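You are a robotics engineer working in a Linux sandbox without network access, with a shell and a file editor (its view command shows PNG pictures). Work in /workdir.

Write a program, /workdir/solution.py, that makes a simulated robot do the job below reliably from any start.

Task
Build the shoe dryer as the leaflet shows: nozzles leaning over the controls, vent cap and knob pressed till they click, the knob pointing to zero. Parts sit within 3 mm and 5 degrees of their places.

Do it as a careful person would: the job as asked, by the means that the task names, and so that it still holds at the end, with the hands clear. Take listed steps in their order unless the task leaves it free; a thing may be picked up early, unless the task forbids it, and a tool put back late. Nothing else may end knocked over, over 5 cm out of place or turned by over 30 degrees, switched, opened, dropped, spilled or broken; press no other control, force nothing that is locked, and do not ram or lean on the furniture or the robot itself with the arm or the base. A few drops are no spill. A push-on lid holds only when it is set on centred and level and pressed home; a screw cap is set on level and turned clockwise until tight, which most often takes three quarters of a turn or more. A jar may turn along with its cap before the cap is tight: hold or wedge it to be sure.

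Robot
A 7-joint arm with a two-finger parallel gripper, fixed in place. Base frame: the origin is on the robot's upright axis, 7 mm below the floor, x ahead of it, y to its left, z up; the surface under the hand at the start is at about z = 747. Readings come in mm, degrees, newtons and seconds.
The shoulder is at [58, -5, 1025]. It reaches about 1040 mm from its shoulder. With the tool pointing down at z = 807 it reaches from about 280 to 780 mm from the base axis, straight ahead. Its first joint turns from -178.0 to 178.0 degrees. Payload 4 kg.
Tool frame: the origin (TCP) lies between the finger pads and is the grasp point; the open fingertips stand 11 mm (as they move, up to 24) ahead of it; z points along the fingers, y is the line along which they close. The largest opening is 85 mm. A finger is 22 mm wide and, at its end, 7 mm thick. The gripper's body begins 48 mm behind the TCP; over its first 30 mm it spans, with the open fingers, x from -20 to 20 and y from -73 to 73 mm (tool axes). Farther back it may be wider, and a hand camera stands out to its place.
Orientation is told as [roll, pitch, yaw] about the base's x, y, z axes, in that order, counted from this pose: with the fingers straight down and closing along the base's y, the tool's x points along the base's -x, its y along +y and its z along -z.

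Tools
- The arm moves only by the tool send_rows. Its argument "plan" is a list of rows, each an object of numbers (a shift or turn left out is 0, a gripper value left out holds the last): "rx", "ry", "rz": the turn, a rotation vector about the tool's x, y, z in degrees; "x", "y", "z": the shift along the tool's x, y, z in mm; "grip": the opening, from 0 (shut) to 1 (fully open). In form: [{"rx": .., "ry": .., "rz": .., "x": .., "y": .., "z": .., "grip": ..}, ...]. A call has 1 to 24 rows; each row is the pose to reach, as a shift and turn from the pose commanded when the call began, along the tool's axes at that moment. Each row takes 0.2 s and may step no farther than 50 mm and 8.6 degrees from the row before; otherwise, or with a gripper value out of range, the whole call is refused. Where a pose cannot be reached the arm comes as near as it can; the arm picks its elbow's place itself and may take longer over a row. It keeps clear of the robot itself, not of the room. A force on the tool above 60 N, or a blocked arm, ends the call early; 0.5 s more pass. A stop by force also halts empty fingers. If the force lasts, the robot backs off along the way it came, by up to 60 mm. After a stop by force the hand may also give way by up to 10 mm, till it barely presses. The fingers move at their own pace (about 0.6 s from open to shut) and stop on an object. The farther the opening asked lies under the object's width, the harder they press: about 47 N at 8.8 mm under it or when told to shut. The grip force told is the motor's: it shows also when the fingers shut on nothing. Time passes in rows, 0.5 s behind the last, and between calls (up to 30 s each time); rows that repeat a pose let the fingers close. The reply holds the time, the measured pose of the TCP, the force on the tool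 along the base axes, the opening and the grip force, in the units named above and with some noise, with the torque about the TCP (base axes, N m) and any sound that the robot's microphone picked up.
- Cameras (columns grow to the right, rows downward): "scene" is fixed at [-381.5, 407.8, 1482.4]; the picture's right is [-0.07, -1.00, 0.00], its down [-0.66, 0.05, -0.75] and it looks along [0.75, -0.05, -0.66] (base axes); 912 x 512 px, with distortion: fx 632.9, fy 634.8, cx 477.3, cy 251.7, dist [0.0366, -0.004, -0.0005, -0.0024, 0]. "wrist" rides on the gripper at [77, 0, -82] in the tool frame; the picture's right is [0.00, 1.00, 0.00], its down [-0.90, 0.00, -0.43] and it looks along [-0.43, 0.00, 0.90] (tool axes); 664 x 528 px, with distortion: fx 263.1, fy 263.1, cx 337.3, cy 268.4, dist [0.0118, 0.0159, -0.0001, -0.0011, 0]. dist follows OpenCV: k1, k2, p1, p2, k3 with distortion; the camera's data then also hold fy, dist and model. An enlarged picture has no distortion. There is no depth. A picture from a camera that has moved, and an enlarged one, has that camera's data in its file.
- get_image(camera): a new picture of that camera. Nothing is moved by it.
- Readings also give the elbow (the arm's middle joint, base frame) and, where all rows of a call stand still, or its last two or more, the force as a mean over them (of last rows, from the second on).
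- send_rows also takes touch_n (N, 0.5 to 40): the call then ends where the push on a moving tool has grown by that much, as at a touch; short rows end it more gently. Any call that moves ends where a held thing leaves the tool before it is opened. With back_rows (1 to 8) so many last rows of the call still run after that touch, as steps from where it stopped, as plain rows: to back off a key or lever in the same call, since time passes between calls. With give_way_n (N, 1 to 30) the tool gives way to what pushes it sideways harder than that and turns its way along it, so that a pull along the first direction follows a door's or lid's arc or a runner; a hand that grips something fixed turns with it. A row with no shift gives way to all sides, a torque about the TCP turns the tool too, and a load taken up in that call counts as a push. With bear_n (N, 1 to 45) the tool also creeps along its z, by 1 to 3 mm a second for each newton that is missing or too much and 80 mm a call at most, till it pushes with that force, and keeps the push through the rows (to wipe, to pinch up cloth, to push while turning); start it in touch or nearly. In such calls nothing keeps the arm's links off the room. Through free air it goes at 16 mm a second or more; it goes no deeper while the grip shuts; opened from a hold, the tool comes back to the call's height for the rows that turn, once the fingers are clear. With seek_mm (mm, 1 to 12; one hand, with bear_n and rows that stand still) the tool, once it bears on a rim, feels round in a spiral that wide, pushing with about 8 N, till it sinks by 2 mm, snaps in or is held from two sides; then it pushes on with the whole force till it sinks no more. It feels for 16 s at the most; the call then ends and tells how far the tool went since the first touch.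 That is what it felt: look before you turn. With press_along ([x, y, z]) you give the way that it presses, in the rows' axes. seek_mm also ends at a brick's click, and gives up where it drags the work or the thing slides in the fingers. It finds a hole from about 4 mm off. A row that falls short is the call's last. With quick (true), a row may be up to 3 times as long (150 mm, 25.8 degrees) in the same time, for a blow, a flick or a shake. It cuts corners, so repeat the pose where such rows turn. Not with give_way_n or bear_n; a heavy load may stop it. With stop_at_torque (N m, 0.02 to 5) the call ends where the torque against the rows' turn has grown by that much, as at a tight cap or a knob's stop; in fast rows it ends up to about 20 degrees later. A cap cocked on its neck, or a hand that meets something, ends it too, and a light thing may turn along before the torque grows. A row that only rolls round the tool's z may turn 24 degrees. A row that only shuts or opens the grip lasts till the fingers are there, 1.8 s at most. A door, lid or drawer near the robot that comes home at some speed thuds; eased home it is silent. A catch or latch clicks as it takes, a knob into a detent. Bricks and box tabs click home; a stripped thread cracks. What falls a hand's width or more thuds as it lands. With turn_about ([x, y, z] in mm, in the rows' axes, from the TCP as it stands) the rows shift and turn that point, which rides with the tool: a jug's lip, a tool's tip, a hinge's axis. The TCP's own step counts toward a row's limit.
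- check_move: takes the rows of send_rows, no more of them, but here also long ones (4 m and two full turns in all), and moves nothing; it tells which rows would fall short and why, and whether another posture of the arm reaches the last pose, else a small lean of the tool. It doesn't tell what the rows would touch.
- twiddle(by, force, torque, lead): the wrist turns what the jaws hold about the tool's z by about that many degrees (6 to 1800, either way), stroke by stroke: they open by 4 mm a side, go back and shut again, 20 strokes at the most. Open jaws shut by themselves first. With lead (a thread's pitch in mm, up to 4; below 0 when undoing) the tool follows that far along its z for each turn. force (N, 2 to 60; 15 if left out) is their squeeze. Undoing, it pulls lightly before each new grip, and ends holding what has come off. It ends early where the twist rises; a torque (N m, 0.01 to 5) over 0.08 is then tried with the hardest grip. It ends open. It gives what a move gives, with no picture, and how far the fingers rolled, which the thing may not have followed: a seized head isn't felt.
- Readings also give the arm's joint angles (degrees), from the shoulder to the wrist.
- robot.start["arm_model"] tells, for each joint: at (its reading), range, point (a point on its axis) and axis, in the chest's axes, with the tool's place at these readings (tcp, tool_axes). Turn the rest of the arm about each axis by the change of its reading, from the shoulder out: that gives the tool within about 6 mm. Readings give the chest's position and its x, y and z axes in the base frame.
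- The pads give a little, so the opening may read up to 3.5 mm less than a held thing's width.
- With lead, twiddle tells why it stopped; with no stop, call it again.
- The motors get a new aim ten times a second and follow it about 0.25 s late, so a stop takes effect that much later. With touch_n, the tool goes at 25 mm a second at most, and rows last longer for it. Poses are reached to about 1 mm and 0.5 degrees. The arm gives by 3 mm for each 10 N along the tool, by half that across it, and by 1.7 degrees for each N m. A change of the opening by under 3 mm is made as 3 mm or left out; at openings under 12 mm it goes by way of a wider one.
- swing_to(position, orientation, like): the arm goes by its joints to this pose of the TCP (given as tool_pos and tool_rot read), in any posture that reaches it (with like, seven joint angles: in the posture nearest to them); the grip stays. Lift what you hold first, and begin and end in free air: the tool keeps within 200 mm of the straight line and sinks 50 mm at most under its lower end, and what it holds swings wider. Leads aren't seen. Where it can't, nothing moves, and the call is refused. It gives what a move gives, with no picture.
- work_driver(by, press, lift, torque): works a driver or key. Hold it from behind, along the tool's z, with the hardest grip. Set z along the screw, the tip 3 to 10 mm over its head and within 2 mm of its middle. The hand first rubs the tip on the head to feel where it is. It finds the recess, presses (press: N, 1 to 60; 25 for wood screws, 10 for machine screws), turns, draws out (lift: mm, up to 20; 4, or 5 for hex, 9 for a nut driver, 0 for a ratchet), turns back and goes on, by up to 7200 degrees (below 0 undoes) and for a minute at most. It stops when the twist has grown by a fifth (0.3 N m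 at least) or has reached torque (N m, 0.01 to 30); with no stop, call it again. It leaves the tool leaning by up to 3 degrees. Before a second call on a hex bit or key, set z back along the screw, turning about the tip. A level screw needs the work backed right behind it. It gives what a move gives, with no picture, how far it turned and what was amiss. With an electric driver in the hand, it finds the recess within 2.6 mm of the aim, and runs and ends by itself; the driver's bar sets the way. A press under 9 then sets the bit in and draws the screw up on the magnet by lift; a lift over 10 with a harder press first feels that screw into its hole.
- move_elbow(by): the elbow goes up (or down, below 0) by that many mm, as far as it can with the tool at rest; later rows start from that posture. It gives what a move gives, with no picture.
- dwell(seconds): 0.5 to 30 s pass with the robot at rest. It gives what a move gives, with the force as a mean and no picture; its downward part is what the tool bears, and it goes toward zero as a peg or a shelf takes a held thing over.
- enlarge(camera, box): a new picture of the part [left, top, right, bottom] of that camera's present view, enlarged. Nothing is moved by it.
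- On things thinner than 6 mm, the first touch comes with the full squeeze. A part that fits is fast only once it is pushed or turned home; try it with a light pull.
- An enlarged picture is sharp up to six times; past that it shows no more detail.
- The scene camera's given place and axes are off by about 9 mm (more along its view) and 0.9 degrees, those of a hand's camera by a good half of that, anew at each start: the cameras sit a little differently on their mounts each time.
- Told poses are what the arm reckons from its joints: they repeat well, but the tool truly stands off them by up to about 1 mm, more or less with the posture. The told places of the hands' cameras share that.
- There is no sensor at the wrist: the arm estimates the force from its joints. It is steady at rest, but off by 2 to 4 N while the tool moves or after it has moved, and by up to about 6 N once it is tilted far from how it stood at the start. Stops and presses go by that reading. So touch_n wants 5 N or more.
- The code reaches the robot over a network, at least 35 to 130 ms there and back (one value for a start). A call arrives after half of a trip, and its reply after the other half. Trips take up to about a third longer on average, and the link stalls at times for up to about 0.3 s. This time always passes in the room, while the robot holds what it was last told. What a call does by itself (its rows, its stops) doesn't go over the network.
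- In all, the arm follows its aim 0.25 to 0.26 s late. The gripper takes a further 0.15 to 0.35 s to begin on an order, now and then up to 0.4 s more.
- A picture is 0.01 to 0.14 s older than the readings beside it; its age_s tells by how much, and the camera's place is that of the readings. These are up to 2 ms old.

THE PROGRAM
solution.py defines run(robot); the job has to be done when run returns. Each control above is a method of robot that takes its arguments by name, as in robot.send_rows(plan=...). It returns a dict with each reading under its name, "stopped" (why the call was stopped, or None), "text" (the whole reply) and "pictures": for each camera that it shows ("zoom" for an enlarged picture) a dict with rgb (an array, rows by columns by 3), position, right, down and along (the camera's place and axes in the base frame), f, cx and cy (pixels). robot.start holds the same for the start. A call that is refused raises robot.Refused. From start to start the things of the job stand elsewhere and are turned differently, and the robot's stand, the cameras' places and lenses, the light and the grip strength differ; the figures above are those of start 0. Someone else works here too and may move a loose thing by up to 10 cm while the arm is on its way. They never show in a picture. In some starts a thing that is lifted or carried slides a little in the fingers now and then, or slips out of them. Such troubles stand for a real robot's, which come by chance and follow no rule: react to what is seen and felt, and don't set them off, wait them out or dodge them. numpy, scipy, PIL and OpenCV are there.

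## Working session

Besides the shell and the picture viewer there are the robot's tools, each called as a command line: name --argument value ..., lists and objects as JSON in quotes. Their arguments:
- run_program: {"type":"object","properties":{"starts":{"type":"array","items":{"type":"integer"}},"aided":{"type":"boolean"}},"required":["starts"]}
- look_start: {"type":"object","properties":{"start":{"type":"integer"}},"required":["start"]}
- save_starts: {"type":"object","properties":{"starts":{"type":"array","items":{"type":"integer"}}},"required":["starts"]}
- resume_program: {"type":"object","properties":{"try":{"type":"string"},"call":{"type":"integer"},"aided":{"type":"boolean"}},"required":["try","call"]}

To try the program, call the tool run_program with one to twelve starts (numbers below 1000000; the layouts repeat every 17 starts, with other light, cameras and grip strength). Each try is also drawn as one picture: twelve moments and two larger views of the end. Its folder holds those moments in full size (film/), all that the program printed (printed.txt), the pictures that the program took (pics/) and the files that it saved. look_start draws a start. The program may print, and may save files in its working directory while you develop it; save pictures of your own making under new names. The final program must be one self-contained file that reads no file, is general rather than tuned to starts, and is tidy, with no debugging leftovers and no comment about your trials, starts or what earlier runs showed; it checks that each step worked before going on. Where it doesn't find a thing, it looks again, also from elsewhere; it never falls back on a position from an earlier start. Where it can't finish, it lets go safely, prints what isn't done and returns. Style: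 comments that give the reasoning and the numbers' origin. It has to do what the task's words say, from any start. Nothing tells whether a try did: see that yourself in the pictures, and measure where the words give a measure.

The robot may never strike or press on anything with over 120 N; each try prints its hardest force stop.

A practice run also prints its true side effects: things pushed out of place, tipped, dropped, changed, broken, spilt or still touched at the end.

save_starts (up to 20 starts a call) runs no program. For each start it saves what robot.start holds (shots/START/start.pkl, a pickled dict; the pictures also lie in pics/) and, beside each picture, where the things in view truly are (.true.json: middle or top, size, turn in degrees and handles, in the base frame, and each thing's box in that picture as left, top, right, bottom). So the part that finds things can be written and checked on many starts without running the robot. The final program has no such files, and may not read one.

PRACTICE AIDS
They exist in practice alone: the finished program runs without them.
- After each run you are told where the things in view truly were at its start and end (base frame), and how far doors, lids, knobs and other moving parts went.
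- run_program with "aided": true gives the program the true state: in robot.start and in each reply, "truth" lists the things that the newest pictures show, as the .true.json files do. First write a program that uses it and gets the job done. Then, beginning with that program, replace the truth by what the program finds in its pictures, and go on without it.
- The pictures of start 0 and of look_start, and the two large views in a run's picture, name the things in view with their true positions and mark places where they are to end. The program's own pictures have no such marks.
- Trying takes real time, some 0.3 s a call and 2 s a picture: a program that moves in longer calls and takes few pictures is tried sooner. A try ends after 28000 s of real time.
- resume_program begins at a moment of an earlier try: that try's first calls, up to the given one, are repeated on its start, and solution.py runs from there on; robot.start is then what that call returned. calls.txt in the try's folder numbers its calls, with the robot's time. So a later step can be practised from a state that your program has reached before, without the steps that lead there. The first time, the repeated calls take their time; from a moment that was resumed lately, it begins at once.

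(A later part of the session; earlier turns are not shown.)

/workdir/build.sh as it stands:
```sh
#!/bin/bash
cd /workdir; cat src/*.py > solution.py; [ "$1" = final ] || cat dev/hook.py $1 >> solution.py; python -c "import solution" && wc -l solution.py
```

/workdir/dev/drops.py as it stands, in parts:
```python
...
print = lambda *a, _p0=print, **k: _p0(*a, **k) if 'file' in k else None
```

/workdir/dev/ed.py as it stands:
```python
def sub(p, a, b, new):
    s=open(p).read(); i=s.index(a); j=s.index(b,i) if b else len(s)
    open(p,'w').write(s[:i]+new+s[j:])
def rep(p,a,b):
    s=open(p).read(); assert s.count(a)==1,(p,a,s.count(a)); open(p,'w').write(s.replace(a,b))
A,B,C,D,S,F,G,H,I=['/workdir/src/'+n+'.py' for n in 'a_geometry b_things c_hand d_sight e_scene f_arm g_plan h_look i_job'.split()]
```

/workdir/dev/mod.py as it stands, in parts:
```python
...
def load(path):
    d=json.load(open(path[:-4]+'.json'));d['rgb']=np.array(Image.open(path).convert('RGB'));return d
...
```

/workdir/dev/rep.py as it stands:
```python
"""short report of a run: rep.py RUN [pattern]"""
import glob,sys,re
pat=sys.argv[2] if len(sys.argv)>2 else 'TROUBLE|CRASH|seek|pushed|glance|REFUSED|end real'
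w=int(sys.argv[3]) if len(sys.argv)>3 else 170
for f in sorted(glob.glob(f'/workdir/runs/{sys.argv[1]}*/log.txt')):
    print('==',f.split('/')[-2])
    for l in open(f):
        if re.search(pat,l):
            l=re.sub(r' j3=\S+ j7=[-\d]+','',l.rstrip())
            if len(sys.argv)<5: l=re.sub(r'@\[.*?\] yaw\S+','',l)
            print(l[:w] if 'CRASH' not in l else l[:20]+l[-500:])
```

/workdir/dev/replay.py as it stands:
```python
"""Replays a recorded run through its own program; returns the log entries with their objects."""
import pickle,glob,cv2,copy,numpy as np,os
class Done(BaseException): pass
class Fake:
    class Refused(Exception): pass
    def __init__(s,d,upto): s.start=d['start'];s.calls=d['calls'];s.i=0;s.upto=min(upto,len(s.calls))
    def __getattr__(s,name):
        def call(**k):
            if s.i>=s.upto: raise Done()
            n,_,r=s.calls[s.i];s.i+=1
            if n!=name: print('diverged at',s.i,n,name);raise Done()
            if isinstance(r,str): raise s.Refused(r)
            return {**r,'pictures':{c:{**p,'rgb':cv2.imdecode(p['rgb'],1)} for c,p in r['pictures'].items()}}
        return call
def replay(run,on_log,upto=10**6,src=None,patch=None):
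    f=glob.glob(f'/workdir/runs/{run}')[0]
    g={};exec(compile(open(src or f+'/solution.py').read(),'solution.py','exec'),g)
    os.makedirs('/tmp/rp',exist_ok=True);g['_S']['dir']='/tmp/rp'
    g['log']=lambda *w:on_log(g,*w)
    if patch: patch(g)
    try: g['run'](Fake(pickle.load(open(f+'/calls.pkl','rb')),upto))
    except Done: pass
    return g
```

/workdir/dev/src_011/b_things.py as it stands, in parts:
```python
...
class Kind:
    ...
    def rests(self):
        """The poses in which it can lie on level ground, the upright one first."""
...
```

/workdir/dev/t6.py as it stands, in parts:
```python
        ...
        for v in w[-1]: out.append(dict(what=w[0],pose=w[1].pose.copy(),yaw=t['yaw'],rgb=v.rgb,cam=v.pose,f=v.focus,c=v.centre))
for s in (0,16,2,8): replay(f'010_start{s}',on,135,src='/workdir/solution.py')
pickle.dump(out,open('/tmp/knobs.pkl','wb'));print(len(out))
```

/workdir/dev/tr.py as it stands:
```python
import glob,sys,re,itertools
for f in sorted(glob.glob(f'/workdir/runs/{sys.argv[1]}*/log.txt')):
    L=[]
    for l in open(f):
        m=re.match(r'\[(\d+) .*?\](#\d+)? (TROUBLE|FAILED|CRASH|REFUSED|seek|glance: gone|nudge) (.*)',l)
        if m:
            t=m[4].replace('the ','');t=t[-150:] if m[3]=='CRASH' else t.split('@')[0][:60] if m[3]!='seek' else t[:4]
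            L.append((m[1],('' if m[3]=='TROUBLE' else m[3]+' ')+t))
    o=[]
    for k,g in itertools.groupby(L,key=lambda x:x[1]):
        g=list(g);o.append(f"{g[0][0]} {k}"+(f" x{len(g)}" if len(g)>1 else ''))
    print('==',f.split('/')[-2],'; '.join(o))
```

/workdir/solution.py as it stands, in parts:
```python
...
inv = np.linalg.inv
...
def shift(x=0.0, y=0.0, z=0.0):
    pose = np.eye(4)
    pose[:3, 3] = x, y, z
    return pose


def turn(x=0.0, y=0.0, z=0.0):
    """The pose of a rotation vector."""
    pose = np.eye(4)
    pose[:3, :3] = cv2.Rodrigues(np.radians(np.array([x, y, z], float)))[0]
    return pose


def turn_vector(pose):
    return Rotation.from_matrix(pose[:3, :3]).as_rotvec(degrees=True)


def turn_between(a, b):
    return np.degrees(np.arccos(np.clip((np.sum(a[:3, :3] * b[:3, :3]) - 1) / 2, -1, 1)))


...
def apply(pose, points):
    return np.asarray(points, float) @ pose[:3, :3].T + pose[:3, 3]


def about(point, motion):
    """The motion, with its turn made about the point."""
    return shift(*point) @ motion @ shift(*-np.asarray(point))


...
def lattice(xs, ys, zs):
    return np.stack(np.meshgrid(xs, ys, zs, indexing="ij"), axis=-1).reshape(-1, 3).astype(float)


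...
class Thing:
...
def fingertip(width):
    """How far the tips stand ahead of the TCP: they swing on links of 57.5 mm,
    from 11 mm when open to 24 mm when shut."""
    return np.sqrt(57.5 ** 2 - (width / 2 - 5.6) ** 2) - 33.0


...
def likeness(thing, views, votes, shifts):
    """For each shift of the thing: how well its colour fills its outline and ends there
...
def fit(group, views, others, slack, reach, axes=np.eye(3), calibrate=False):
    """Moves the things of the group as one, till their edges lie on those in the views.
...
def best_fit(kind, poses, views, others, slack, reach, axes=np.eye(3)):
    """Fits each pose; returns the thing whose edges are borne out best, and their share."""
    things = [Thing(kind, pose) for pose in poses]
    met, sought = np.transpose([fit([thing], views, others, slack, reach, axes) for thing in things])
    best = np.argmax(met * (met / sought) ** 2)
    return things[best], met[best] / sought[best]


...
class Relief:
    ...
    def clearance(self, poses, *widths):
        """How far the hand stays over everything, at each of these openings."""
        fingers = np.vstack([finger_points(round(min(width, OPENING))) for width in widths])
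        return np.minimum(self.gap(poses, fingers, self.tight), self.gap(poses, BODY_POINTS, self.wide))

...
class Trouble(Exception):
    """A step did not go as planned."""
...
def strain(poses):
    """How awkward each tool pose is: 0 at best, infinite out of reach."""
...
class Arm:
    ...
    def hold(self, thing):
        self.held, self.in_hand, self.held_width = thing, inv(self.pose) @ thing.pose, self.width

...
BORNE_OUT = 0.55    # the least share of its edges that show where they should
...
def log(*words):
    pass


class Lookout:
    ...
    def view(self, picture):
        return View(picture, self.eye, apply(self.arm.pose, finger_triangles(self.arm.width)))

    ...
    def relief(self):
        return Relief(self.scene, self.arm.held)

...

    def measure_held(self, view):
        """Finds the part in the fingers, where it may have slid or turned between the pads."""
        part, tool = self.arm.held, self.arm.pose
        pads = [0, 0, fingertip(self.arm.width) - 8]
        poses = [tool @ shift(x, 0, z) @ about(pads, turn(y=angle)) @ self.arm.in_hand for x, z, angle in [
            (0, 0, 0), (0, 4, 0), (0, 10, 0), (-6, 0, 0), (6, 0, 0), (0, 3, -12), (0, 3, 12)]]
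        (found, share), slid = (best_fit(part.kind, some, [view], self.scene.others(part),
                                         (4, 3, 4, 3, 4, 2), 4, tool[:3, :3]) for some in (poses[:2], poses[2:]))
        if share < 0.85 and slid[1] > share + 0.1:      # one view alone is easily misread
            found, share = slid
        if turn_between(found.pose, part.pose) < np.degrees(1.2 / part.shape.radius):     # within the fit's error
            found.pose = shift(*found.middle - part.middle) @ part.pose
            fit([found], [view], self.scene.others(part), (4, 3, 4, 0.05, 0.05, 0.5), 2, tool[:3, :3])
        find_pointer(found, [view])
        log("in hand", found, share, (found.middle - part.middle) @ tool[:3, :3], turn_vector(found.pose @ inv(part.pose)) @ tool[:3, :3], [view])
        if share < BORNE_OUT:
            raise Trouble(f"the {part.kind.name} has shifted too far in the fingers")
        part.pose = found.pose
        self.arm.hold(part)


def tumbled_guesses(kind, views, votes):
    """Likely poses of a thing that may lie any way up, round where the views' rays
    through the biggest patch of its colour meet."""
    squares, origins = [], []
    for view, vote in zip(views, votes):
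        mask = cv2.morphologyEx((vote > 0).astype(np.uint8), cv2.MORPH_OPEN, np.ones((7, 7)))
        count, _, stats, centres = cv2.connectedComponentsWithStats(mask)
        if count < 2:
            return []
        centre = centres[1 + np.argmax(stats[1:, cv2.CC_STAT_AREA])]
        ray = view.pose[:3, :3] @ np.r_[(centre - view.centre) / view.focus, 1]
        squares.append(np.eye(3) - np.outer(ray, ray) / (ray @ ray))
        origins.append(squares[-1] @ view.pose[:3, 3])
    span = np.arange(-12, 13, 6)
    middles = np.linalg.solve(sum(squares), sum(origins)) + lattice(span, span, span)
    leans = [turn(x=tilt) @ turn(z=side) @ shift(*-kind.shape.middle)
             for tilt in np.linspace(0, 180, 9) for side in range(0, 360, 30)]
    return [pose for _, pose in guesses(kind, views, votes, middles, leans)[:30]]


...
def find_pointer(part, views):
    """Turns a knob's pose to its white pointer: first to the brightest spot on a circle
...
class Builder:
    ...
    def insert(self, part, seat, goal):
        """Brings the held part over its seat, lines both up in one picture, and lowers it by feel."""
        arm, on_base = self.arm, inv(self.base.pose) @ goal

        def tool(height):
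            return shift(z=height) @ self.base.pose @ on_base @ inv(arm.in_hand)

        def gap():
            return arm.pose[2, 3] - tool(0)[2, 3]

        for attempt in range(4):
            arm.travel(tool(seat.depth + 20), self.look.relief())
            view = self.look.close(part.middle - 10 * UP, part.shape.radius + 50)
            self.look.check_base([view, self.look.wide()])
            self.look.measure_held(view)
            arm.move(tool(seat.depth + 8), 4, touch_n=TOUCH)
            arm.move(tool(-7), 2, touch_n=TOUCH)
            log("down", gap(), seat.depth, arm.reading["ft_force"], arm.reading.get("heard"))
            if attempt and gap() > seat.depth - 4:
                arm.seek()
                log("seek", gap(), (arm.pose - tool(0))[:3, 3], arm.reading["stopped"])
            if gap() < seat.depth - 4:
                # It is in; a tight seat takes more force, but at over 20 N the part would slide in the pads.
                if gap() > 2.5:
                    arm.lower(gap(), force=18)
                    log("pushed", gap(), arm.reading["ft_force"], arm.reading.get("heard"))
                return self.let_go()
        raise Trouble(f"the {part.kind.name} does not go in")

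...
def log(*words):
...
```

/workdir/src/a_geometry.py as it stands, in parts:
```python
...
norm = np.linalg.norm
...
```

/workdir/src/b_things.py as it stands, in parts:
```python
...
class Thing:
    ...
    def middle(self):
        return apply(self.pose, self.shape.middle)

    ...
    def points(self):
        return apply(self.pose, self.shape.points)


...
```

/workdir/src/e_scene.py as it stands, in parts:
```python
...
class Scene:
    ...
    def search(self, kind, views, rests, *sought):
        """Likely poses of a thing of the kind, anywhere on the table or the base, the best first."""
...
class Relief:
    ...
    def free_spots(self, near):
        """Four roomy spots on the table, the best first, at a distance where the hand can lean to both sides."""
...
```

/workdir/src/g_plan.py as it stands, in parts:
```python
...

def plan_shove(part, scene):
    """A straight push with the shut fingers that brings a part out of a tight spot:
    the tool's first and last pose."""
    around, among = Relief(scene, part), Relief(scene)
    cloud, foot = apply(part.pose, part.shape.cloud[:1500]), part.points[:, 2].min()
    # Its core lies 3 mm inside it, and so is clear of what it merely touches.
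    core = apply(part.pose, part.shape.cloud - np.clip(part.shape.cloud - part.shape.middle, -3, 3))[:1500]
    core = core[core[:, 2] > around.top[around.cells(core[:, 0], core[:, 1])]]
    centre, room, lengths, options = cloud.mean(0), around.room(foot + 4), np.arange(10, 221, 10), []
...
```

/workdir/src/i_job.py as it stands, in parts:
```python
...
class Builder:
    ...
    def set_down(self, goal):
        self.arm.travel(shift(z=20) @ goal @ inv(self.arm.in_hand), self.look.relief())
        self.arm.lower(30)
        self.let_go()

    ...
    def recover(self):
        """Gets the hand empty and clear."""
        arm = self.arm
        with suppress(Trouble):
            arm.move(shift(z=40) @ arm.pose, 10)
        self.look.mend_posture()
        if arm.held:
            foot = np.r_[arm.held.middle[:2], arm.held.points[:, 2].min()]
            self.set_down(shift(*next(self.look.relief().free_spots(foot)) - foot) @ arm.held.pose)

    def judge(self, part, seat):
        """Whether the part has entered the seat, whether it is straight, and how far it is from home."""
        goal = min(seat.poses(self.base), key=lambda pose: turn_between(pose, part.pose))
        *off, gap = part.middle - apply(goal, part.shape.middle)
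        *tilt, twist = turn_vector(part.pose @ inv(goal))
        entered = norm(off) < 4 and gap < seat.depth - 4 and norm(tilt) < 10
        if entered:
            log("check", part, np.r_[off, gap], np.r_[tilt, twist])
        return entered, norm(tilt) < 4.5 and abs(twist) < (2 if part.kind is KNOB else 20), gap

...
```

```bash
cd /workdir && cat > dev/chk.py <<'EOF'
"""per try: sounds, largest force, and (if aided) the true errors at the last sight of each part"""
import pickle,glob,sys,numpy as np,collections
for f in sorted(glob.glob(f'/workdir/runs/{sys.argv[1]}*/calls.pkl')):
    C=[(i+1,c[2]) for i,c in enumerate(pickle.load(open(f,'rb'))['calls']) if isinstance(c[2],dict)]
    F=max((np.linalg.norm(r['ft_force']),i) for i,r in C if 'ft_force' in r)
    print(f.split('/')[-2],' '.join(f"{i}:{r['heard']}" for i,r in C if r.get('heard')),'F%.0f@%d'%F,'end',C[-1][1].get('tool_pos'))
EOF
python dev/chk.py 012; python dev/tr.py 012; python dev/rep.py 012 'in hand nozzle' 150 | grep -v "0\.[789][0-9] \[\|1\.00 \[" | grep -B1 "in hand"
```

```text
012_start18 87:snap 129:snap F6@309 end [378.0, 325.4, 1171.3]
012_start19 85:snap 116:snap F6@116 end [465.9, 205.9, 1170.1]
012_start20 86:snap 117:snap F5@117 end [283.5, 395.6, 1160.4]
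012_start21 85:snap 115:snap F4@85 end [468.4, 199.7, 1165.6]
012_start22 87:snap 118:snap F5@118 end [495.2, 133.3, 1161.5]
012_start23 86:snap 137:snap F5@86 end [444.5, 244.0, 1165.6]
012_start25 86:snap 116:snap F4@250 end [279.0, 399.1, 1164.6]
012_start27 117:snap 146:snap F5@260 end [475.5, 185.4, 1177.0]
012_start28 99:snap 130:snap F6@35 end [430.3, 264.2, 1179.7]
012_start30 87:snap 119:snap F6@256 end [442.6, 246.7, 1165.0]
012_start31 85:snap 114:snap F4@254 end [272.1, 402.4, 1169.8]
012_start32 86:snap 115:snap F4@80 end [310.2, 379.7, 1175.5]
== 012_start18 99 timer knob is no longer where it was
== 012_start19 
== 012_start20 242 nozzle has shifted too far in fingers
== 012_start21 152 drip collar slipped out of fingers
== 012_start22 252 nozzle is no longer where it was
== 012_start23 239 duct bridge slipped out of fingers
== 012_start25 128 drip collar is no longer where it was
== 012_start27 52 cedar puck slipped out of fingers; 64 cedar puck is no longer where it was; 262 duct bridge slipped out of fingers; 272 nudge duct bridge; 313 nozzle has shifted too far in fingers; 315 nozzle slipped out of fingers
== 012_start28 48 cedar puck is no longer where it was
== 012_start30 
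== 012_start31 237 nozzle slipped out of fingers
== 012_start32 127 drip collar is no longer where it was
== 012_start20
[242 440s]#52 in hand nozzle tilt1.5 ERR[0.2, -1.1, 11.2] -0.8 t33 0.37 [1.24, 0.12, 0.85] [-1.33, 0.81, 0.01]
--
== 012_start27
[313 660s]#64 in hand nozzle tilt1.3 ERR[5.4, -3.1, 19.3] -1.8 t10 0.26 [-0.99, 0.34, 0.55] [1.33, 0.63, 0.24]
```

View /workdir/runs/012_start27/film.png

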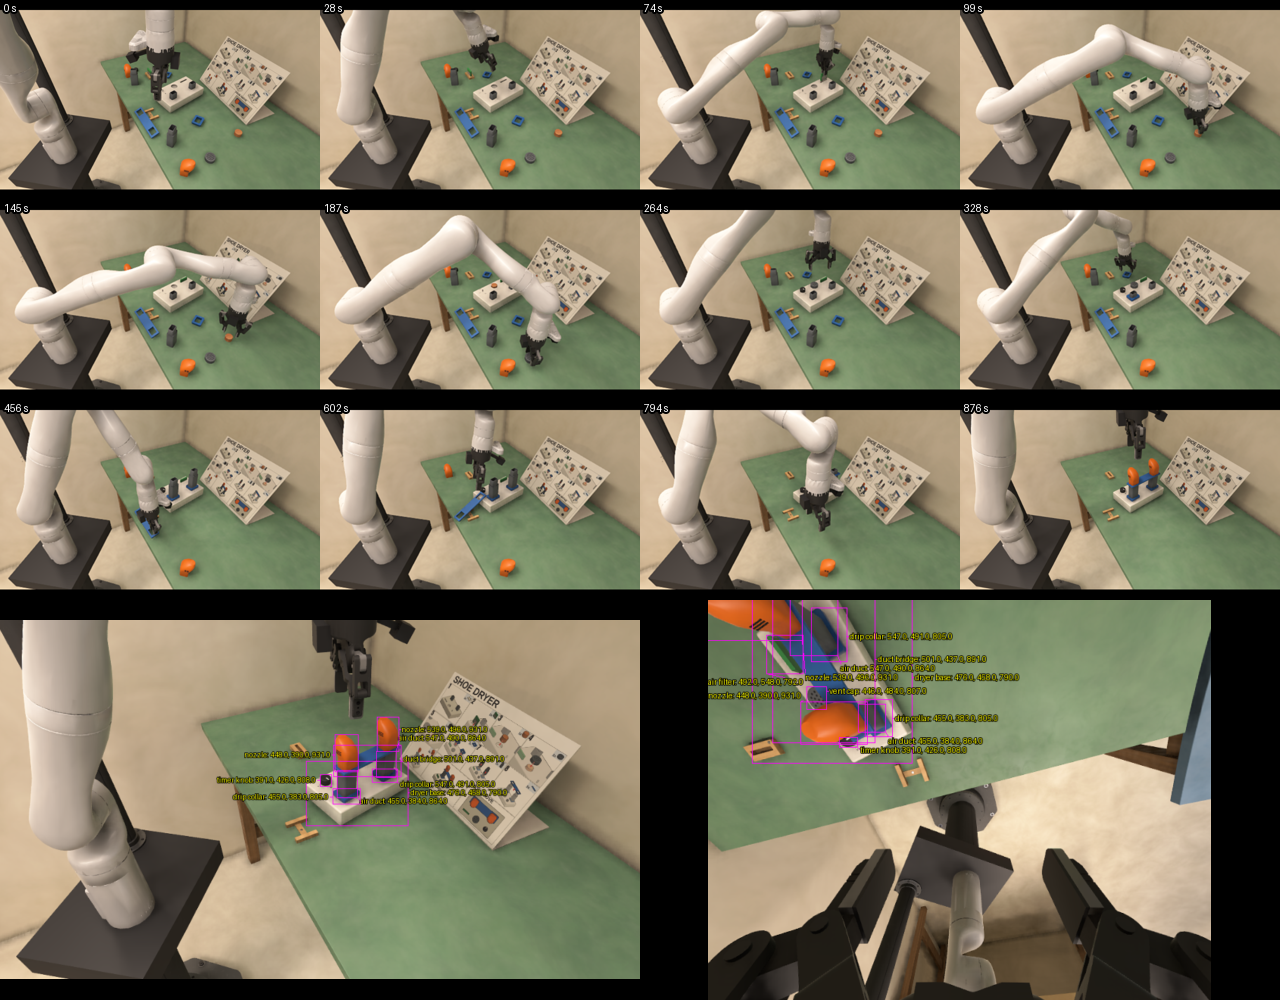

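```bash
cd /workdir && PYTHONPATH=dev python - <<'EOF'
from ed import *
sub(H,'    def measure_held(self','def tumbled_guesses','''    def measure_held(self, view):
        """Finds the part in the fingers, where it may have slid or turned between the pads."""
        part, tool, others = self.arm.held, self.arm.pose, self.scene.others(self.arm.held)
        axes, pads = tool[:3, :3], apply(tool, [0, 0, fingertip(self.arm.width) - 8])

        def best_of(poses):
            return best_fit(part.kind, poses, [view], others, (4, 3, 4, 3, 4, 2), 4, axes)

        found, share = best_of([part.pose, shift(*4 * axes[:, 2]) @ part.pose])
        if share < 0.85:
            slides = lattice(range(-15, 16, 3), [0], range(-3, 28, 3)) @ axes.T
            votes, poses = [view.votes(part.kind.colour)], []
            for angle in range(-60, 61, 10):
                turned = Thing(part.kind, about(pads, turn(*angle * axes[:, 1])) @ part.pose)
                scores = likeness(turned, [view], votes, slides)[0] - norm(slides, axis=1) / 400
                poses.append(shift(*slides[scores.argmax()]) @ turned.pose)
            slid, slid_share = best_of(poses)
            if slid_share > share + 0.15:   # one view alone is easily misread
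                found, share = slid, slid_share
        if turn_between(found.pose, part.pose) < np.degrees(1.2 / part.shape.radius):   # within the fit's error
            found.pose = shift(*found.middle - part.middle) @ part.pose
            fit([found], [view], others, (4, 3, 4, 0.05, 0.05, 0.5), 2, axes)
        find_pointer(found, [view])
        log("in hand", found, share, (found.middle - part.middle) @ tool[:3, :3], turn_vector(found.pose @ inv(part.pose)) @ tool[:3, :3], [view])
        # A part that cannot be made out is taken to hang lower by the pads' length.
        part.pose = found.pose if share > BORNE_OUT else shift(z=-20) @ part.pose
        self.arm.hold(part)
        if share < BORNE_OUT:
            raise Trouble(f"the {part.kind.name} cannot be made out in the fingers")


''')
rep(I,'''            self.look.measure_held(view)
''','''            self.look.measure_held(view)
            if np.isinf(strain(tool(0))) or self.look.relief().clearance(tool(seat.depth / 2), arm.width) < 0:
                raise Trouble(f"the {part.kind.name} has shifted too far in the fingers")
''')
EOF
./build.sh; cat > dev/t11.py <<'EOF'
from replay import *
import sys
def on(g,*w):
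    if w[0]=='in hand' and w[1].kind.name=='nozzle': print(*map(g['_fmt'],w[:-1]))
replay('012_start20',on,242,src='/workdir/solution.py')
replay('012_start27',on,313,src='/workdir/solution.py')
EOF
cd dev; time python t11.py; cd ..; sed -i 's/p=0.4/p=0.35/' dev/drops.py; ./build.sh dev/drops.py
```

```text
1805 solution.py
in hand nozzle@[296.5, 492.0, 945.8] yaw-33.0 tilt32.2 ERR[0.5, -0.0, -0.2] -0.0 t33 1.00 [2.25, -0.19, 12.24] [3.0, 32.0, -0.0]
Trying again: the nozzle has shifted too far in the fingers.
Trying again: the cedar puck slipped out of the fingers.
Trying again: the cedar puck is no longer where it was.
Trying again: the duct bridge slipped out of the fingers.
in hand nozzle@[443.7, 392.5, 956.2] yaw-130.0 tilt9.6 ERR[-0.3, 0.5, 1.2] -1.0 t10 0.90 [5.61, -0.64, 18.64] [-0.0, -9.64, -0.6]
1834 solution.py
real	2m41.661s
user	3m18.016s
sys	0m3.734s
```

```bash
cd /workdir && PYTHONPATH=dev python - <<'EOF'
from ed import *
sub(I,'            foot = np.r_[arm.held','    def judge','''            self.set_down(plan_parking(arm.held, arm.in_hand, self.look.relief()))

''')
rep(G,'def plan_shove(','''def plan_parking(part, in_hand, relief):
    """Where to put the held part down: upright if the grip allows, else as it hangs."""
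    hanging = shift(*-part.middle[:2], -part.points[:, 2].min()) @ part.pose
    goals = np.array([shift(*spot) @ turn(z=yaw) @ rest for rest in (part.kind.rests[0], hanging)
                      for spot in relief.free_spots(part.middle) for yaw in range(0, 360, 30)])
    tools = goals @ inv(in_hand)
    cost = strain(tools) + np.linspace(0, 16, len(goals)) + 20 * (relief.clearance(tools, 50) < 0)
    return goals[np.argmin(cost)]


def plan_shove(''')
EOF
./build.sh dev/drops.py
```

```text
1843 solution.py
```

run_program --starts '[34,35,36,37,38,39,40,41,43,46,48,50]' --aided true

```text
start 34: the program ran to its end; ended at 825 s after 392 calls; force stops 0; side effects: none; picture: runs/013_start34/film.png
truly, at the start (base frame, mm): dryer base middle [429.0, 354.0, 782.0], turned -59.0 degrees; drip collar middle [230.0, 406.0, 745.0], turned 169.0 degrees; air duct middle [234.0, 613.0, 791.0], turned -160.0 degrees; nozzle middle [75.0, 610.0, 774.0], turned -35.0 degrees; drip collar middle [589.0, 391.0, 745.0], turned 97.0 degrees; air duct middle [664.0, 286.0, 791.0], turned 66.0 degrees; nozzle middle [603.0, 29.0, 774.0], turned -98.0 degrees; duct bridge middle [341.0, 215.0, 751.0], turned -56.0 degrees; air filter middle [268.0, 641.0, 766.0], turned -56.0 degrees; cedar puck middle [694.0, 122.0, 749.0], turned -15.0 degrees; vent cap middle [603.0, 220.0, 747.0], turned -139.0 degrees; timer knob middle [453.0, 618.0, 747.0], turned -88.0 degrees
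truly, at the end (base frame, mm): dryer base middle [429.0, 354.0, 782.0], turned -59.0 degrees; drip collar middle [421.0, 431.0, 797.0], turned 120.0 degrees; air duct middle [421.0, 431.0, 857.0], turned 121.0 degrees; nozzle middle [413.0, 426.0, 923.0], turned -59.0 degrees; drip collar middle [494.0, 310.0, 797.0], turned 121.0 degrees; air duct middle [493.0, 311.0, 857.0], turned 121.0 degrees; nozzle middle [485.0, 306.0, 923.0], turned -59.0 degrees; duct bridge middle [457.0, 371.0, 883.0], turned -59.0 degrees; air filter middle [350.0, 397.0, 784.0], turned -59.0 degrees; vent cap middle [395.0, 334.0, 799.0], turned -51.0 degrees; timer knob middle [433.0, 263.0, 800.0], turned -58.0 degrees

start 35: the program ran to its end; ended at 976 s after 477 calls; force stops 0; side effects: none; picture: runs/013_start35/film.png
truly, at the start (base frame, mm): dryer base middle [668.0, 238.0, 785.0], turned 32.0 degrees; drip collar middle [614.0, 474.0, 748.0], turned -49.0 degrees; air duct middle [322.0, 499.0, 793.0], turned -138.0 degrees; nozzle middle [322.0, 391.0, 777.0], turned -15.0 degrees; drip collar middle [740.0, -189.0, 748.0], turned 161.0 degrees; air duct middle [865.0, 177.0, 793.0], turned -27.0 degrees; nozzle middle [672.0, 31.0, 777.0], turned 180.0 degrees; duct bridge middle [449.0, 253.0, 752.0], turned -56.0 degrees; air filter middle [445.0, 516.0, 769.0], turned -57.0 degrees; cedar puck middle [564.0, 75.0, 752.0], turned -124.0 degrees; vent cap middle [831.0, -28.0, 749.0], turned -103.0 degrees; timer knob middle [519.0, 414.0, 750.0], turned -179.0 degrees
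truly, at the end (base frame, mm): dryer base middle [668.0, 238.0, 785.0], turned 32.0 degrees; drip collar middle [593.0, 228.0, 800.0], turned -148.0 degrees; air duct middle [711.0, 302.0, 859.0], turned -148.0 degrees; nozzle middle [716.0, 294.0, 925.0], turned 31.0 degrees; drip collar middle [712.0, 302.0, 800.0], turned -149.0 degrees; air duct middle [592.0, 228.0, 859.0], turned -148.0 degrees; nozzle middle [598.0, 220.0, 925.0], turned 32.0 degrees; duct bridge middle [652.0, 264.0, 885.0], turned -148.0 degrees; air filter middle [627.0, 157.0, 787.0], turned -148.0 degrees; vent cap middle [690.0, 204.0, 801.0], turned -150.0 degrees; timer knob middle [760.0, 243.0, 802.0], turned 32.0 degrees

start 36: the program ran to its end; ended at 857 s after 428 calls; force stops 0; side effects: none; picture: runs/013_start36/film.png
truly, at the start (base frame, mm): dryer base middle [421.0, 431.0, 788.0], turned -48.0 degrees; drip collar middle [264.0, 820.0, 751.0], turned -120.0 degrees; air duct middle [202.0, 460.0, 797.0], turned -57.0 degrees; nozzle middle [312.0, 592.0, 780.0], turned 27.0 degrees; drip collar middle [670.0, 120.0, 751.0], turned -98.0 degrees; air duct middle [545.0, 183.0, 797.0], turned 47.0 degrees; nozzle middle [618.0, 364.0, 780.0], turned 149.0 degrees; duct bridge middle [330.0, 342.0, 760.0], turned -46.0 degrees; air filter middle [222.0, 645.0, 772.0], turned -49.0 degrees; cedar puck middle [615.0, 247.0, 755.0], turned -134.0 degrees; vent cap middle [429.0, 188.0, 753.0], turned -151.0 degrees; timer knob middle [486.0, 599.0, 753.0], turned 108.0 degrees
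truly, at the end (base frame, mm): dryer base middle [421.0, 431.0, 788.0], turned -48.0 degrees; drip collar middle [400.0, 505.0, 803.0], turned -48.0 degrees; air duct middle [399.0, 505.0, 863.0], turned 132.0 degrees; nozzle middle [392.0, 499.0, 929.0], turned -48.0 degrees; drip collar middle [492.0, 401.0, 803.0], turned -48.0 degrees; air duct middle [492.0, 400.0, 863.0], turned -48.0 degrees; nozzle middle [485.0, 394.0, 929.0], turned -48.0 degrees; duct bridge middle [445.0, 452.0, 889.0], turned -48.0 degrees; air filter middle [335.0, 459.0, 790.0], turned -48.0 degrees; vent cap middle [392.0, 404.0, 805.0], turned -36.0 degrees; timer knob middle [442.0, 342.0, 806.0], turned -48.0 degrees

start 37: the program ran to its end; ended at 1164 s after 558 calls; force stops 0; side effects: none; picture: runs/013_start37/film.png
truly, at the start (base frame, mm): dryer base middle [340.0, 432.0, 789.0], turned -34.0 degrees; drip collar middle [165.0, 527.0, 752.0], turned 68.0 degrees; air duct middle [57.0, 409.0, 798.0], turned 4.0 degrees; nozzle middle [1.0, 503.0, 781.0], turned -44.0 degrees; drip collar middle [476.0, 211.0, 752.0], turned -43.0 degrees; air duct middle [546.0, 350.0, 798.0], turned 138.0 degrees; nozzle middle [548.0, 134.0, 781.0], turned 146.0 degrees; duct bridge middle [214.0, 345.0, 761.0], turned -27.0 degrees; air filter middle [55.0, 620.0, 773.0], turned -33.0 degrees; cedar puck middle [631.0, 315.0, 756.0], turned 72.0 degrees; vent cap middle [434.0, 550.0, 754.0], turned 101.0 degrees; timer knob middle [202.0, 759.0, 754.0], turned 119.0 degrees
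truly, at the end (base frame, mm): dryer base middle [340.0, 432.0, 789.0], turned -34.0 degrees; drip collar middle [300.0, 498.0, 804.0], turned -34.0 degrees; air duct middle [300.0, 498.0, 863.0], turned -34.0 degrees; nozzle middle [294.0, 490.0, 930.0], turned -34.0 degrees; drip collar middle [417.0, 420.0, 804.0], turned -34.0 degrees; air duct middle [416.0, 419.0, 863.0], turned 146.0 degrees; nozzle middle [411.0, 412.0, 930.0], turned -34.0 degrees; duct bridge middle [358.0, 458.0, 890.0], turned 146.0 degrees; air filter middle [250.0, 437.0, 791.0], turned -34.0 degrees; vent cap middle [318.0, 399.0, 806.0], turned 113.0 degrees; timer knob middle [382.0, 351.0, 807.0], turned -34.0 degrees

start 38: the program ran to its end; ended at 696 s after 358 calls; force stops 0; side effects: none; picture: runs/013_start38/film.png
truly, at the start (base frame, mm): dryer base middle [597.0, 34.0, 783.0], turned 98.0 degrees; drip collar middle [602.0, 312.0, 746.0], turned 178.0 degrees; air duct middle [577.0, 386.0, 792.0], turned 158.0 degrees; nozzle middle [424.0, 503.0, 775.0], turned -176.0 degrees; drip collar middle [435.0, -174.0, 746.0], turned 106.0 degrees; air duct middle [706.0, -398.0, 792.0], turned -95.0 degrees; nozzle middle [653.0, -208.0, 775.0], turned -120.0 degrees; duct bridge middle [392.0, 123.0, 750.0], turned -71.0 degrees; air filter middle [509.0, 363.0, 767.0], turned -80.0 degrees; cedar puck middle [724.0, 56.0, 750.0], turned -3.0 degrees; vent cap middle [743.0, -110.0, 748.0], turned -167.0 degrees; timer knob middle [354.0, 316.0, 748.0], turned -103.0 degrees
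truly, at the end (base frame, mm): dryer base middle [597.0, 34.0, 783.0], turned 98.0 degrees; drip collar middle [556.0, 100.0, 798.0], turned -82.0 degrees; air duct middle [556.0, 100.0, 857.0], turned 97.0 degrees; nozzle middle [566.0, 101.0, 924.0], turned 97.0 degrees; drip collar middle [575.0, -40.0, 798.0], turned 98.0 degrees; air duct middle [575.0, -39.0, 857.0], turned -82.0 degrees; nozzle middle [585.0, -38.0, 924.0], turned 97.0 degrees; duct bridge middle [566.0, 30.0, 884.0], turned 98.0 degrees; air filter middle [653.0, -37.0, 785.0], turned 98.0 degrees; vent cap middle [637.0, 40.0, 800.0], turned -152.0 degrees; timer knob middle [630.0, 119.0, 801.0], turned 98.0 degrees

start 39: the program ran to its end; ended at 1246 s after 587 calls; force stops 0; side effects: none; picture: runs/013_start39/film.png
truly, at the start (base frame, mm): dryer base middle [560.0, 283.0, 787.0], turned -67.0 degrees; drip collar middle [285.0, 390.0, 750.0], turned -45.0 degrees; air duct middle [478.0, 456.0, 795.0], turned 70.0 degrees; nozzle middle [314.0, 519.0, 779.0], turned -70.0 degrees; drip collar middle [711.0, 141.0, 750.0], turned 39.0 degrees; air duct middle [665.0, 44.0, 795.0], turned -130.0 degrees; nozzle middle [591.0, -22.0, 779.0], turned 32.0 degrees; duct bridge middle [381.0, 243.0, 757.0], turned -59.0 degrees; air filter middle [376.0, 593.0, 771.0], turned -58.0 degrees; cedar puck middle [807.0, 197.0, 754.0], turned 78.0 degrees; vent cap middle [902.0, 142.0, 751.0], turned -53.0 degrees; timer knob middle [445.0, 525.0, 752.0], turned -14.0 degrees
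truly, at the end (base frame, mm): dryer base middle [560.0, 283.0, 787.0], turned -67.0 degrees; drip collar middle [563.0, 361.0, 802.0], turned -67.0 degrees; air duct middle [562.0, 360.0, 861.0], turned -67.0 degrees; nozzle middle [553.0, 356.0, 927.0], turned -68.0 degrees; drip collar middle [617.0, 231.0, 802.0], turned 113.0 degrees; air duct middle [617.0, 231.0, 861.0], turned -67.0 degrees; nozzle middle [608.0, 227.0, 927.0], turned -67.0 degrees; duct bridge middle [590.0, 296.0, 887.0], turned -67.0 degrees; air filter middle [487.0, 337.0, 789.0], turned -67.0 degrees; vent cap middle [524.0, 267.0, 803.0], turned -33.0 degrees; timer knob middle [551.0, 192.0, 804.0], turned -68.0 degrees

start 40: the program ran to its end; ended at 818 s after 422 calls; force stops 0; side effects: none; picture: runs/013_start40/film.png
truly, at the start (base frame, mm): dryer base middle [570.0, 159.0, 780.0], turned 6.0 degrees; drip collar middle [536.0, 412.0, 743.0], turned -128.0 degrees; air duct middle [489.0, 281.0, 788.0], turned -106.0 degrees; nozzle middle [469.0, 568.0, 772.0], turned -59.0 degrees; drip collar middle [690.0, -110.0, 743.0], turned -170.0 degrees; air duct middle [393.0, -15.0, 788.0], turned -79.0 degrees; nozzle middle [478.0, -243.0, 772.0], turned -63.0 degrees; duct bridge middle [351.0, 133.0, 750.0], turned -75.0 degrees; air filter middle [443.0, 485.0, 764.0], turned -75.0 degrees; cedar puck middle [420.0, -101.0, 747.0], turned -168.0 degrees; vent cap middle [707.0, 19.0, 744.0], turned -159.0 degrees; timer knob middle [681.0, 529.0, 745.0], turned -174.0 degrees; leaflet middle [852.0, 189.0, 869.0], turned -67.0 degrees
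truly, at the end (base frame, mm): dryer base middle [570.0, 159.0, 780.0], turned 6.0 degrees; drip collar middle [498.0, 183.0, 795.0], turned -174.0 degrees; air duct middle [497.0, 183.0, 854.0], turned -174.0 degrees; nozzle middle [499.0, 174.0, 921.0], turned 6.0 degrees; drip collar middle [637.0, 198.0, 795.0], turned -174.0 degrees; air duct middle [637.0, 199.0, 854.0], turned 6.0 degrees; nozzle middle [638.0, 189.0, 921.0], turned 6.0 degrees; duct bridge middle [567.0, 191.0, 881.0], turned -174.0 degrees; air filter middle [498.0, 105.0, 782.0], turned -174.0 degrees; vent cap middle [575.0, 119.0, 796.0], turned -134.0 degrees; timer knob middle [655.0, 124.0, 798.0], turned 6.0 degrees

start 41: the program ran to its end; ended at 596 s after 309 calls; force stops 0; side effects: none; picture: runs/013_start41/film.png
truly, at the start (base frame, mm): dryer base middle [509.0, 368.0, 793.0], turned 63.0 degrees; drip collar middle [323.0, 549.0, 756.0], turned -142.0 degrees; air duct middle [194.0, 415.0, 802.0], turned -45.0 degrees; nozzle middle [308.0, 663.0, 785.0], turned 55.0 degrees; drip collar middle [584.0, 181.0, 756.0], turned -41.0 degrees; air duct middle [315.0, 371.0, 802.0], turned -175.0 degrees; nozzle middle [644.0, 286.0, 785.0], turned -80.0 degrees; duct bridge middle [338.0, 248.0, 765.0], turned -32.0 degrees; air filter middle [120.0, 577.0, 777.0], turned -31.0 degrees; cedar puck middle [724.0, 113.0, 760.0], turned -173.0 degrees; vent cap middle [729.0, 333.0, 758.0], turned 47.0 degrees; timer knob middle [44.0, 507.0, 758.0], turned -45.0 degrees
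truly, at the end (base frame, mm): dryer base middle [509.0, 368.0, 793.0], turned 63.0 degrees; drip collar middle [513.0, 445.0, 808.0], turned -117.0 degrees; air duct middle [512.0, 446.0, 867.0], turned -117.0 degrees; nozzle middle [457.0, 317.0, 934.0], turned 63.0 degrees; drip collar middle [448.0, 322.0, 808.0], turned 63.0 degrees; air duct middle [448.0, 321.0, 867.0], turned -117.0 degrees; nozzle middle [521.0, 441.0, 934.0], turned 63.0 degrees; duct bridge middle [480.0, 383.0, 894.0], turned 63.0 degrees; air filter middle [514.0, 278.0, 795.0], turned -117.0 degrees; vent cap middle [544.0, 350.0, 810.0], turned 101.0 degrees; timer knob middle [585.0, 419.0, 811.0], turned 62.0 degrees

start 43: the program ran to its end; ended at 610 s after 329 calls; force stops 0; side effects: none; picture: runs/013_start43/film.png
truly, at the start (base frame, mm): dryer base middle [438.0, 431.0, 782.0], turned 68.0 degrees; drip collar middle [348.0, 589.0, 745.0], turned 179.0 degrees; air duct middle [262.0, 453.0, 790.0], turned -54.0 degrees; nozzle middle [180.0, 748.0, 774.0], turned -164.0 degrees; drip collar middle [531.0, 134.0, 745.0], turned 56.0 degrees; air duct middle [572.0, 317.0, 790.0], turned -95.0 degrees; nozzle middle [656.0, 304.0, 774.0], turned 138.0 degrees; duct bridge middle [342.0, 242.0, 754.0], turned -34.0 degrees; air filter middle [146.0, 560.0, 766.0], turned -34.0 degrees; cedar puck middle [675.0, 172.0, 749.0], turned 121.0 degrees; vent cap middle [766.0, 491.0, 746.0], turned 89.0 degrees; timer knob middle [172.0, 351.0, 747.0], turned -116.0 degrees
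truly, at the end (base frame, mm): dryer base middle [438.0, 431.0, 782.0], turned 68.0 degrees; drip collar middle [435.0, 508.0, 797.0], turned -113.0 degrees; air duct middle [381.0, 379.0, 856.0], turned -113.0 degrees; nozzle middle [443.0, 505.0, 923.0], turned 68.0 degrees; drip collar middle [382.0, 378.0, 797.0], turned 67.0 degrees; air duct middle [435.0, 508.0, 856.0], turned -112.0 degrees; nozzle middle [390.0, 375.0, 923.0], turned 68.0 degrees; duct bridge middle [409.0, 443.0, 883.0], turned 68.0 degrees; air filter middle [451.0, 342.0, 784.0], turned -112.0 degrees; vent cap middle [475.0, 415.0, 798.0], turned 177.0 degrees; timer knob middle [509.0, 488.0, 800.0], turned 68.0 degrees

start 46: the program ran to its end; ended at 779 s after 383 calls; force stops 0; side effects: none; picture: runs/013_start46/film.png
truly, at the start (base frame, mm): dryer base middle [577.0, 82.0, 780.0], turned -83.0 degrees; drip collar middle [639.0, 404.0, 743.0], turned -57.0 degrees; air duct middle [723.0, -2.0, 789.0], turned -172.0 degrees; nozzle middle [398.0, 506.0, 772.0], turned -56.0 degrees; drip collar middle [757.0, -179.0, 743.0], turned 47.0 degrees; air duct middle [707.0, -78.0, 789.0], turned -119.0 degrees; nozzle middle [470.0, -68.0, 772.0], turned -149.0 degrees; duct bridge middle [411.0, 118.0, 752.0], turned -78.0 degrees; air filter middle [511.0, 423.0, 764.0], turned -80.0 degrees; cedar puck middle [499.0, -170.0, 747.0], turned 16.0 degrees; vent cap middle [716.0, 123.0, 745.0], turned -64.0 degrees; timer knob middle [605.0, 286.0, 745.0], turned -143.0 degrees
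truly, at the end (base frame, mm): dryer base middle [577.0, 82.0, 780.0], turned -83.0 degrees; drip collar middle [601.0, 155.0, 795.0], turned -83.0 degrees; air duct middle [617.0, 16.0, 855.0], turned -83.0 degrees; nozzle middle [591.0, 155.0, 921.0], turned -84.0 degrees; drip collar middle [618.0, 16.0, 795.0], turned 97.0 degrees; air duct middle [600.0, 155.0, 855.0], turned -83.0 degrees; nozzle middle [608.0, 15.0, 921.0], turned -83.0 degrees; duct bridge middle [609.0, 85.0, 881.0], turned -83.0 degrees; air filter middle [522.0, 154.0, 782.0], turned -83.0 degrees; vent cap middle [537.0, 77.0, 797.0], turned -141.0 degrees; timer knob middle [543.0, -3.0, 798.0], turned -83.0 degrees

start 48: the program ran to its end; ended at 745 s after 362 calls; force stops 0; side effects: none; picture: runs/013_start48/film.png
truly, at the start (base frame, mm): dryer base middle [408.0, 488.0, 774.0], turned -28.0 degrees; drip collar middle [231.0, 605.0, 737.0], turned 97.0 degrees; air duct middle [132.0, 598.0, 783.0], turned 161.0 degrees; nozzle middle [49.0, 564.0, 766.0], turned 15.0 degrees; drip collar middle [657.0, 406.0, 737.0], turned 162.0 degrees; air duct middle [537.0, 557.0, 783.0], turned -56.0 degrees; nozzle middle [520.0, 273.0, 766.0], turned -29.0 degrees; duct bridge middle [311.0, 383.0, 746.0], turned -43.0 degrees; air filter middle [126.0, 681.0, 758.0], turned -34.0 degrees; cedar puck middle [564.0, 381.0, 741.0], turned 57.0 degrees; vent cap middle [792.0, 481.0, 739.0], turned -15.0 degrees; timer knob middle [321.0, 687.0, 739.0], turned -71.0 degrees
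truly, at the end (base frame, mm): dryer base middle [408.0, 488.0, 774.0], turned -28.0 degrees; drip collar middle [361.0, 549.0, 789.0], turned 152.0 degrees; air duct middle [361.0, 549.0, 849.0], turned 152.0 degrees; nozzle middle [357.0, 541.0, 915.0], turned -28.0 degrees; drip collar middle [485.0, 483.0, 789.0], turned 150.0 degrees; air duct middle [485.0, 483.0, 849.0], turned 152.0 degrees; nozzle middle [480.0, 474.0, 915.0], turned -28.0 degrees; duct bridge middle [423.0, 516.0, 875.0], turned 152.0 degrees; air filter middle [317.0, 484.0, 776.0], turned -28.0 degrees; vent cap middle [389.0, 453.0, 791.0], turned -18.0 degrees; timer knob middle [458.0, 411.0, 792.0], turned -29.0 degrees

start 50: the program ran to its end; ended at 969 s after 454 calls; force stops 0; side effects: none; picture: runs/013_start50/film.png
truly, at the start (base frame, mm): dryer base middle [365.0, 398.0, 774.0], turned -33.0 degrees; drip collar middle [133.0, 483.0, 737.0], turned 80.0 degrees; air duct middle [198.0, 618.0, 783.0], turned 45.0 degrees; nozzle middle [86.0, 719.0, 766.0], turned -79.0 degrees; drip collar middle [643.0, 394.0, 737.0], turned 73.0 degrees; air duct middle [546.0, 153.0, 783.0], turned -88.0 degrees; nozzle middle [711.0, 176.0, 766.0], turned 180.0 degrees; duct bridge middle [303.0, 266.0, 746.0], turned -38.0 degrees; air filter middle [121.0, 593.0, 758.0], turned -36.0 degrees; cedar puck middle [626.0, 216.0, 741.0], turned -108.0 degrees; vent cap middle [478.0, 204.0, 739.0], turned -54.0 degrees; timer knob middle [-27.0, 557.0, 739.0], turned 90.0 degrees
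truly, at the end (base frame, mm): dryer base middle [365.0, 398.0, 774.0], turned -33.0 degrees; drip collar middle [324.0, 464.0, 789.0], turned -33.0 degrees; air duct middle [324.0, 463.0, 848.0], turned -34.0 degrees; nozzle middle [436.0, 379.0, 915.0], turned -34.0 degrees; drip collar middle [441.0, 387.0, 789.0], turned 146.0 degrees; air duct middle [441.0, 386.0, 848.0], turned -34.0 degrees; nozzle middle [319.0, 455.0, 915.0], turned -34.0 degrees; duct bridge middle [382.0, 425.0, 875.0], turned -33.0 degrees; air filter middle [274.0, 402.0, 776.0], turned 147.0 degrees; vent cap middle [343.0, 365.0, 791.0], turned 61.0 degrees; timer knob middle [408.0, 317.0, 792.0], turned -33.0 degrees
```

```bash
cd /workdir && python dev/tr.py 013; python dev/chk.py 013 | sed 's/[0-9]*:thud //g'; cat > dev/fin.py <<'EOF'
"""aided runs: true tilt / place of every part at its last 'check' """
import glob,sys,re
for f in sorted(glob.glob(f'/workdir/runs/{sys.argv[1]}*/log.txt')):
    L=[l for l in open(f)];bad=[]
    for l in L:
        m=re.search(r'check (.*?)@.* t(\d+) ',l)
        if m and int(m[2])>3 and not(m[1] in('cedar puck','duct bridge') and int(m[2])>176): bad.append((l.split()[0],m[1],m[2]))
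    if bad: print(f.split('/')[-2],bad)
EOF
python dev/fin.py 01[23]
```

```text
== 013_start34 109 timer knob DROPPED; 193 drip collar DROPPED; 286 duct bridge is no longer where it was; 301 duct bridge DROPPED; 341 nozzle DROPPED
== 013_start35 32 air filter DROPPED; 149 timer knob DROPPED; 160 timer knob is no longer where it was; 292 air duct DROPPED x2; 401 nozzle DROPPED x2
== 013_start36 68 vent cap is no longer where it was; 172 drip collar DROPPED; 225 air duct DROPPED x2; 300 arm fell short x2; 340 duct bridge DROPPED
== 013_start37 51 cedar puck DROPPED; 118 timer knob DROPPED; 210 drip collar DROPPED; 265 air duct DROPPED x2; 364 duct bridge DROPPED; 433 base had to be found anew; 452 nozzle DROPPED x2
== 013_start38 73 vent cap DROPPED; 172 drip collar DROPPED x2
== 013_start39 53 cedar puck DROPPED; 109 vent cap DROPPED; 151 timer knob DROPPED; 235 air duct DROPPED; 322 fingers did not close on duct bridge; 335 duct bridge slipped out of fingers; 370 nozzle DROPPED x2; 451 base had to be found anew x8
== 013_start40 29 air filter slipped out of fingers; 63 cedar puck DROPPED; 97 vent cap DROPPED; 111 vent cap has shifted too far in fingers x2; 176 timer knob DROPPED; 240 drip collar DROPPED; 378 nozzle DROPPED
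== 013_start41 32 air filter DROPPED; 87 vent cap DROPPED; 93 glance: gone nozzle
== 013_start43 103 timer knob DROPPED; 145 drip collar DROPPED; 239 air duct DROPPED
== 013_start46 51 cedar puck DROPPED; 85 vent cap DROPPED; 99 vent cap has shifted too far in fingers; 174 drip collar DROPPED; 229 air duct DROPPED; 306 nozzle DROPPED x2
== 013_start48 74 vent cap DROPPED; 116 timer knob DROPPED; 201 air duct DROPPED; 290 duct bridge DROPPED
== 013_start50 30 air filter DROPPED; 180 drip collar slipped out of fingers; 188 drip collar is no longer where it was; 247 air duct DROPPED x2; 348 duct bridge slipped out of fingers; 371 nozzle DROPPED; 388 nozzle slipped out of fingers
013_start34 91:snap 176:snap F6@176 end [352.5, 349.1, 1169.6]
013_start35 132:snap 218:snap F8@360 end [380.0, 322.1, 1169.4]
013_start36 102:snap 133:snap F4@133 end [314.9, 376.1, 1174.2]
013_start37 101:snap 193:snap F5@480 end [430.2, 264.8, 1175.7]
013_start38 124:snap 155:snap F5@155 end [468.4, 199.9, 1168.6]
013_start39 134:snap 176:snap F5@392 end [374.3, 327.9, 1172.9]
013_start40 158:snap 202:snap F4@414 end [444.4, 244.0, 1165.2]
013_start41 120:snap 152:snap F5@152 end [429.0, 266.3, 1179.0]
013_start43 85:snap 128:snap F4@179 end [432.5, 260.9, 1167.9]
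013_start46 128:snap 157:snap F6@377 end [511.5, -50.6, 1166.8]
013_start48 99:snap 142:snap F4@38 end [273.0, 401.6, 1161.4]
013_start50 133:snap 164:snap F6@48 end [290.5, 392.3, 1159.8]
```

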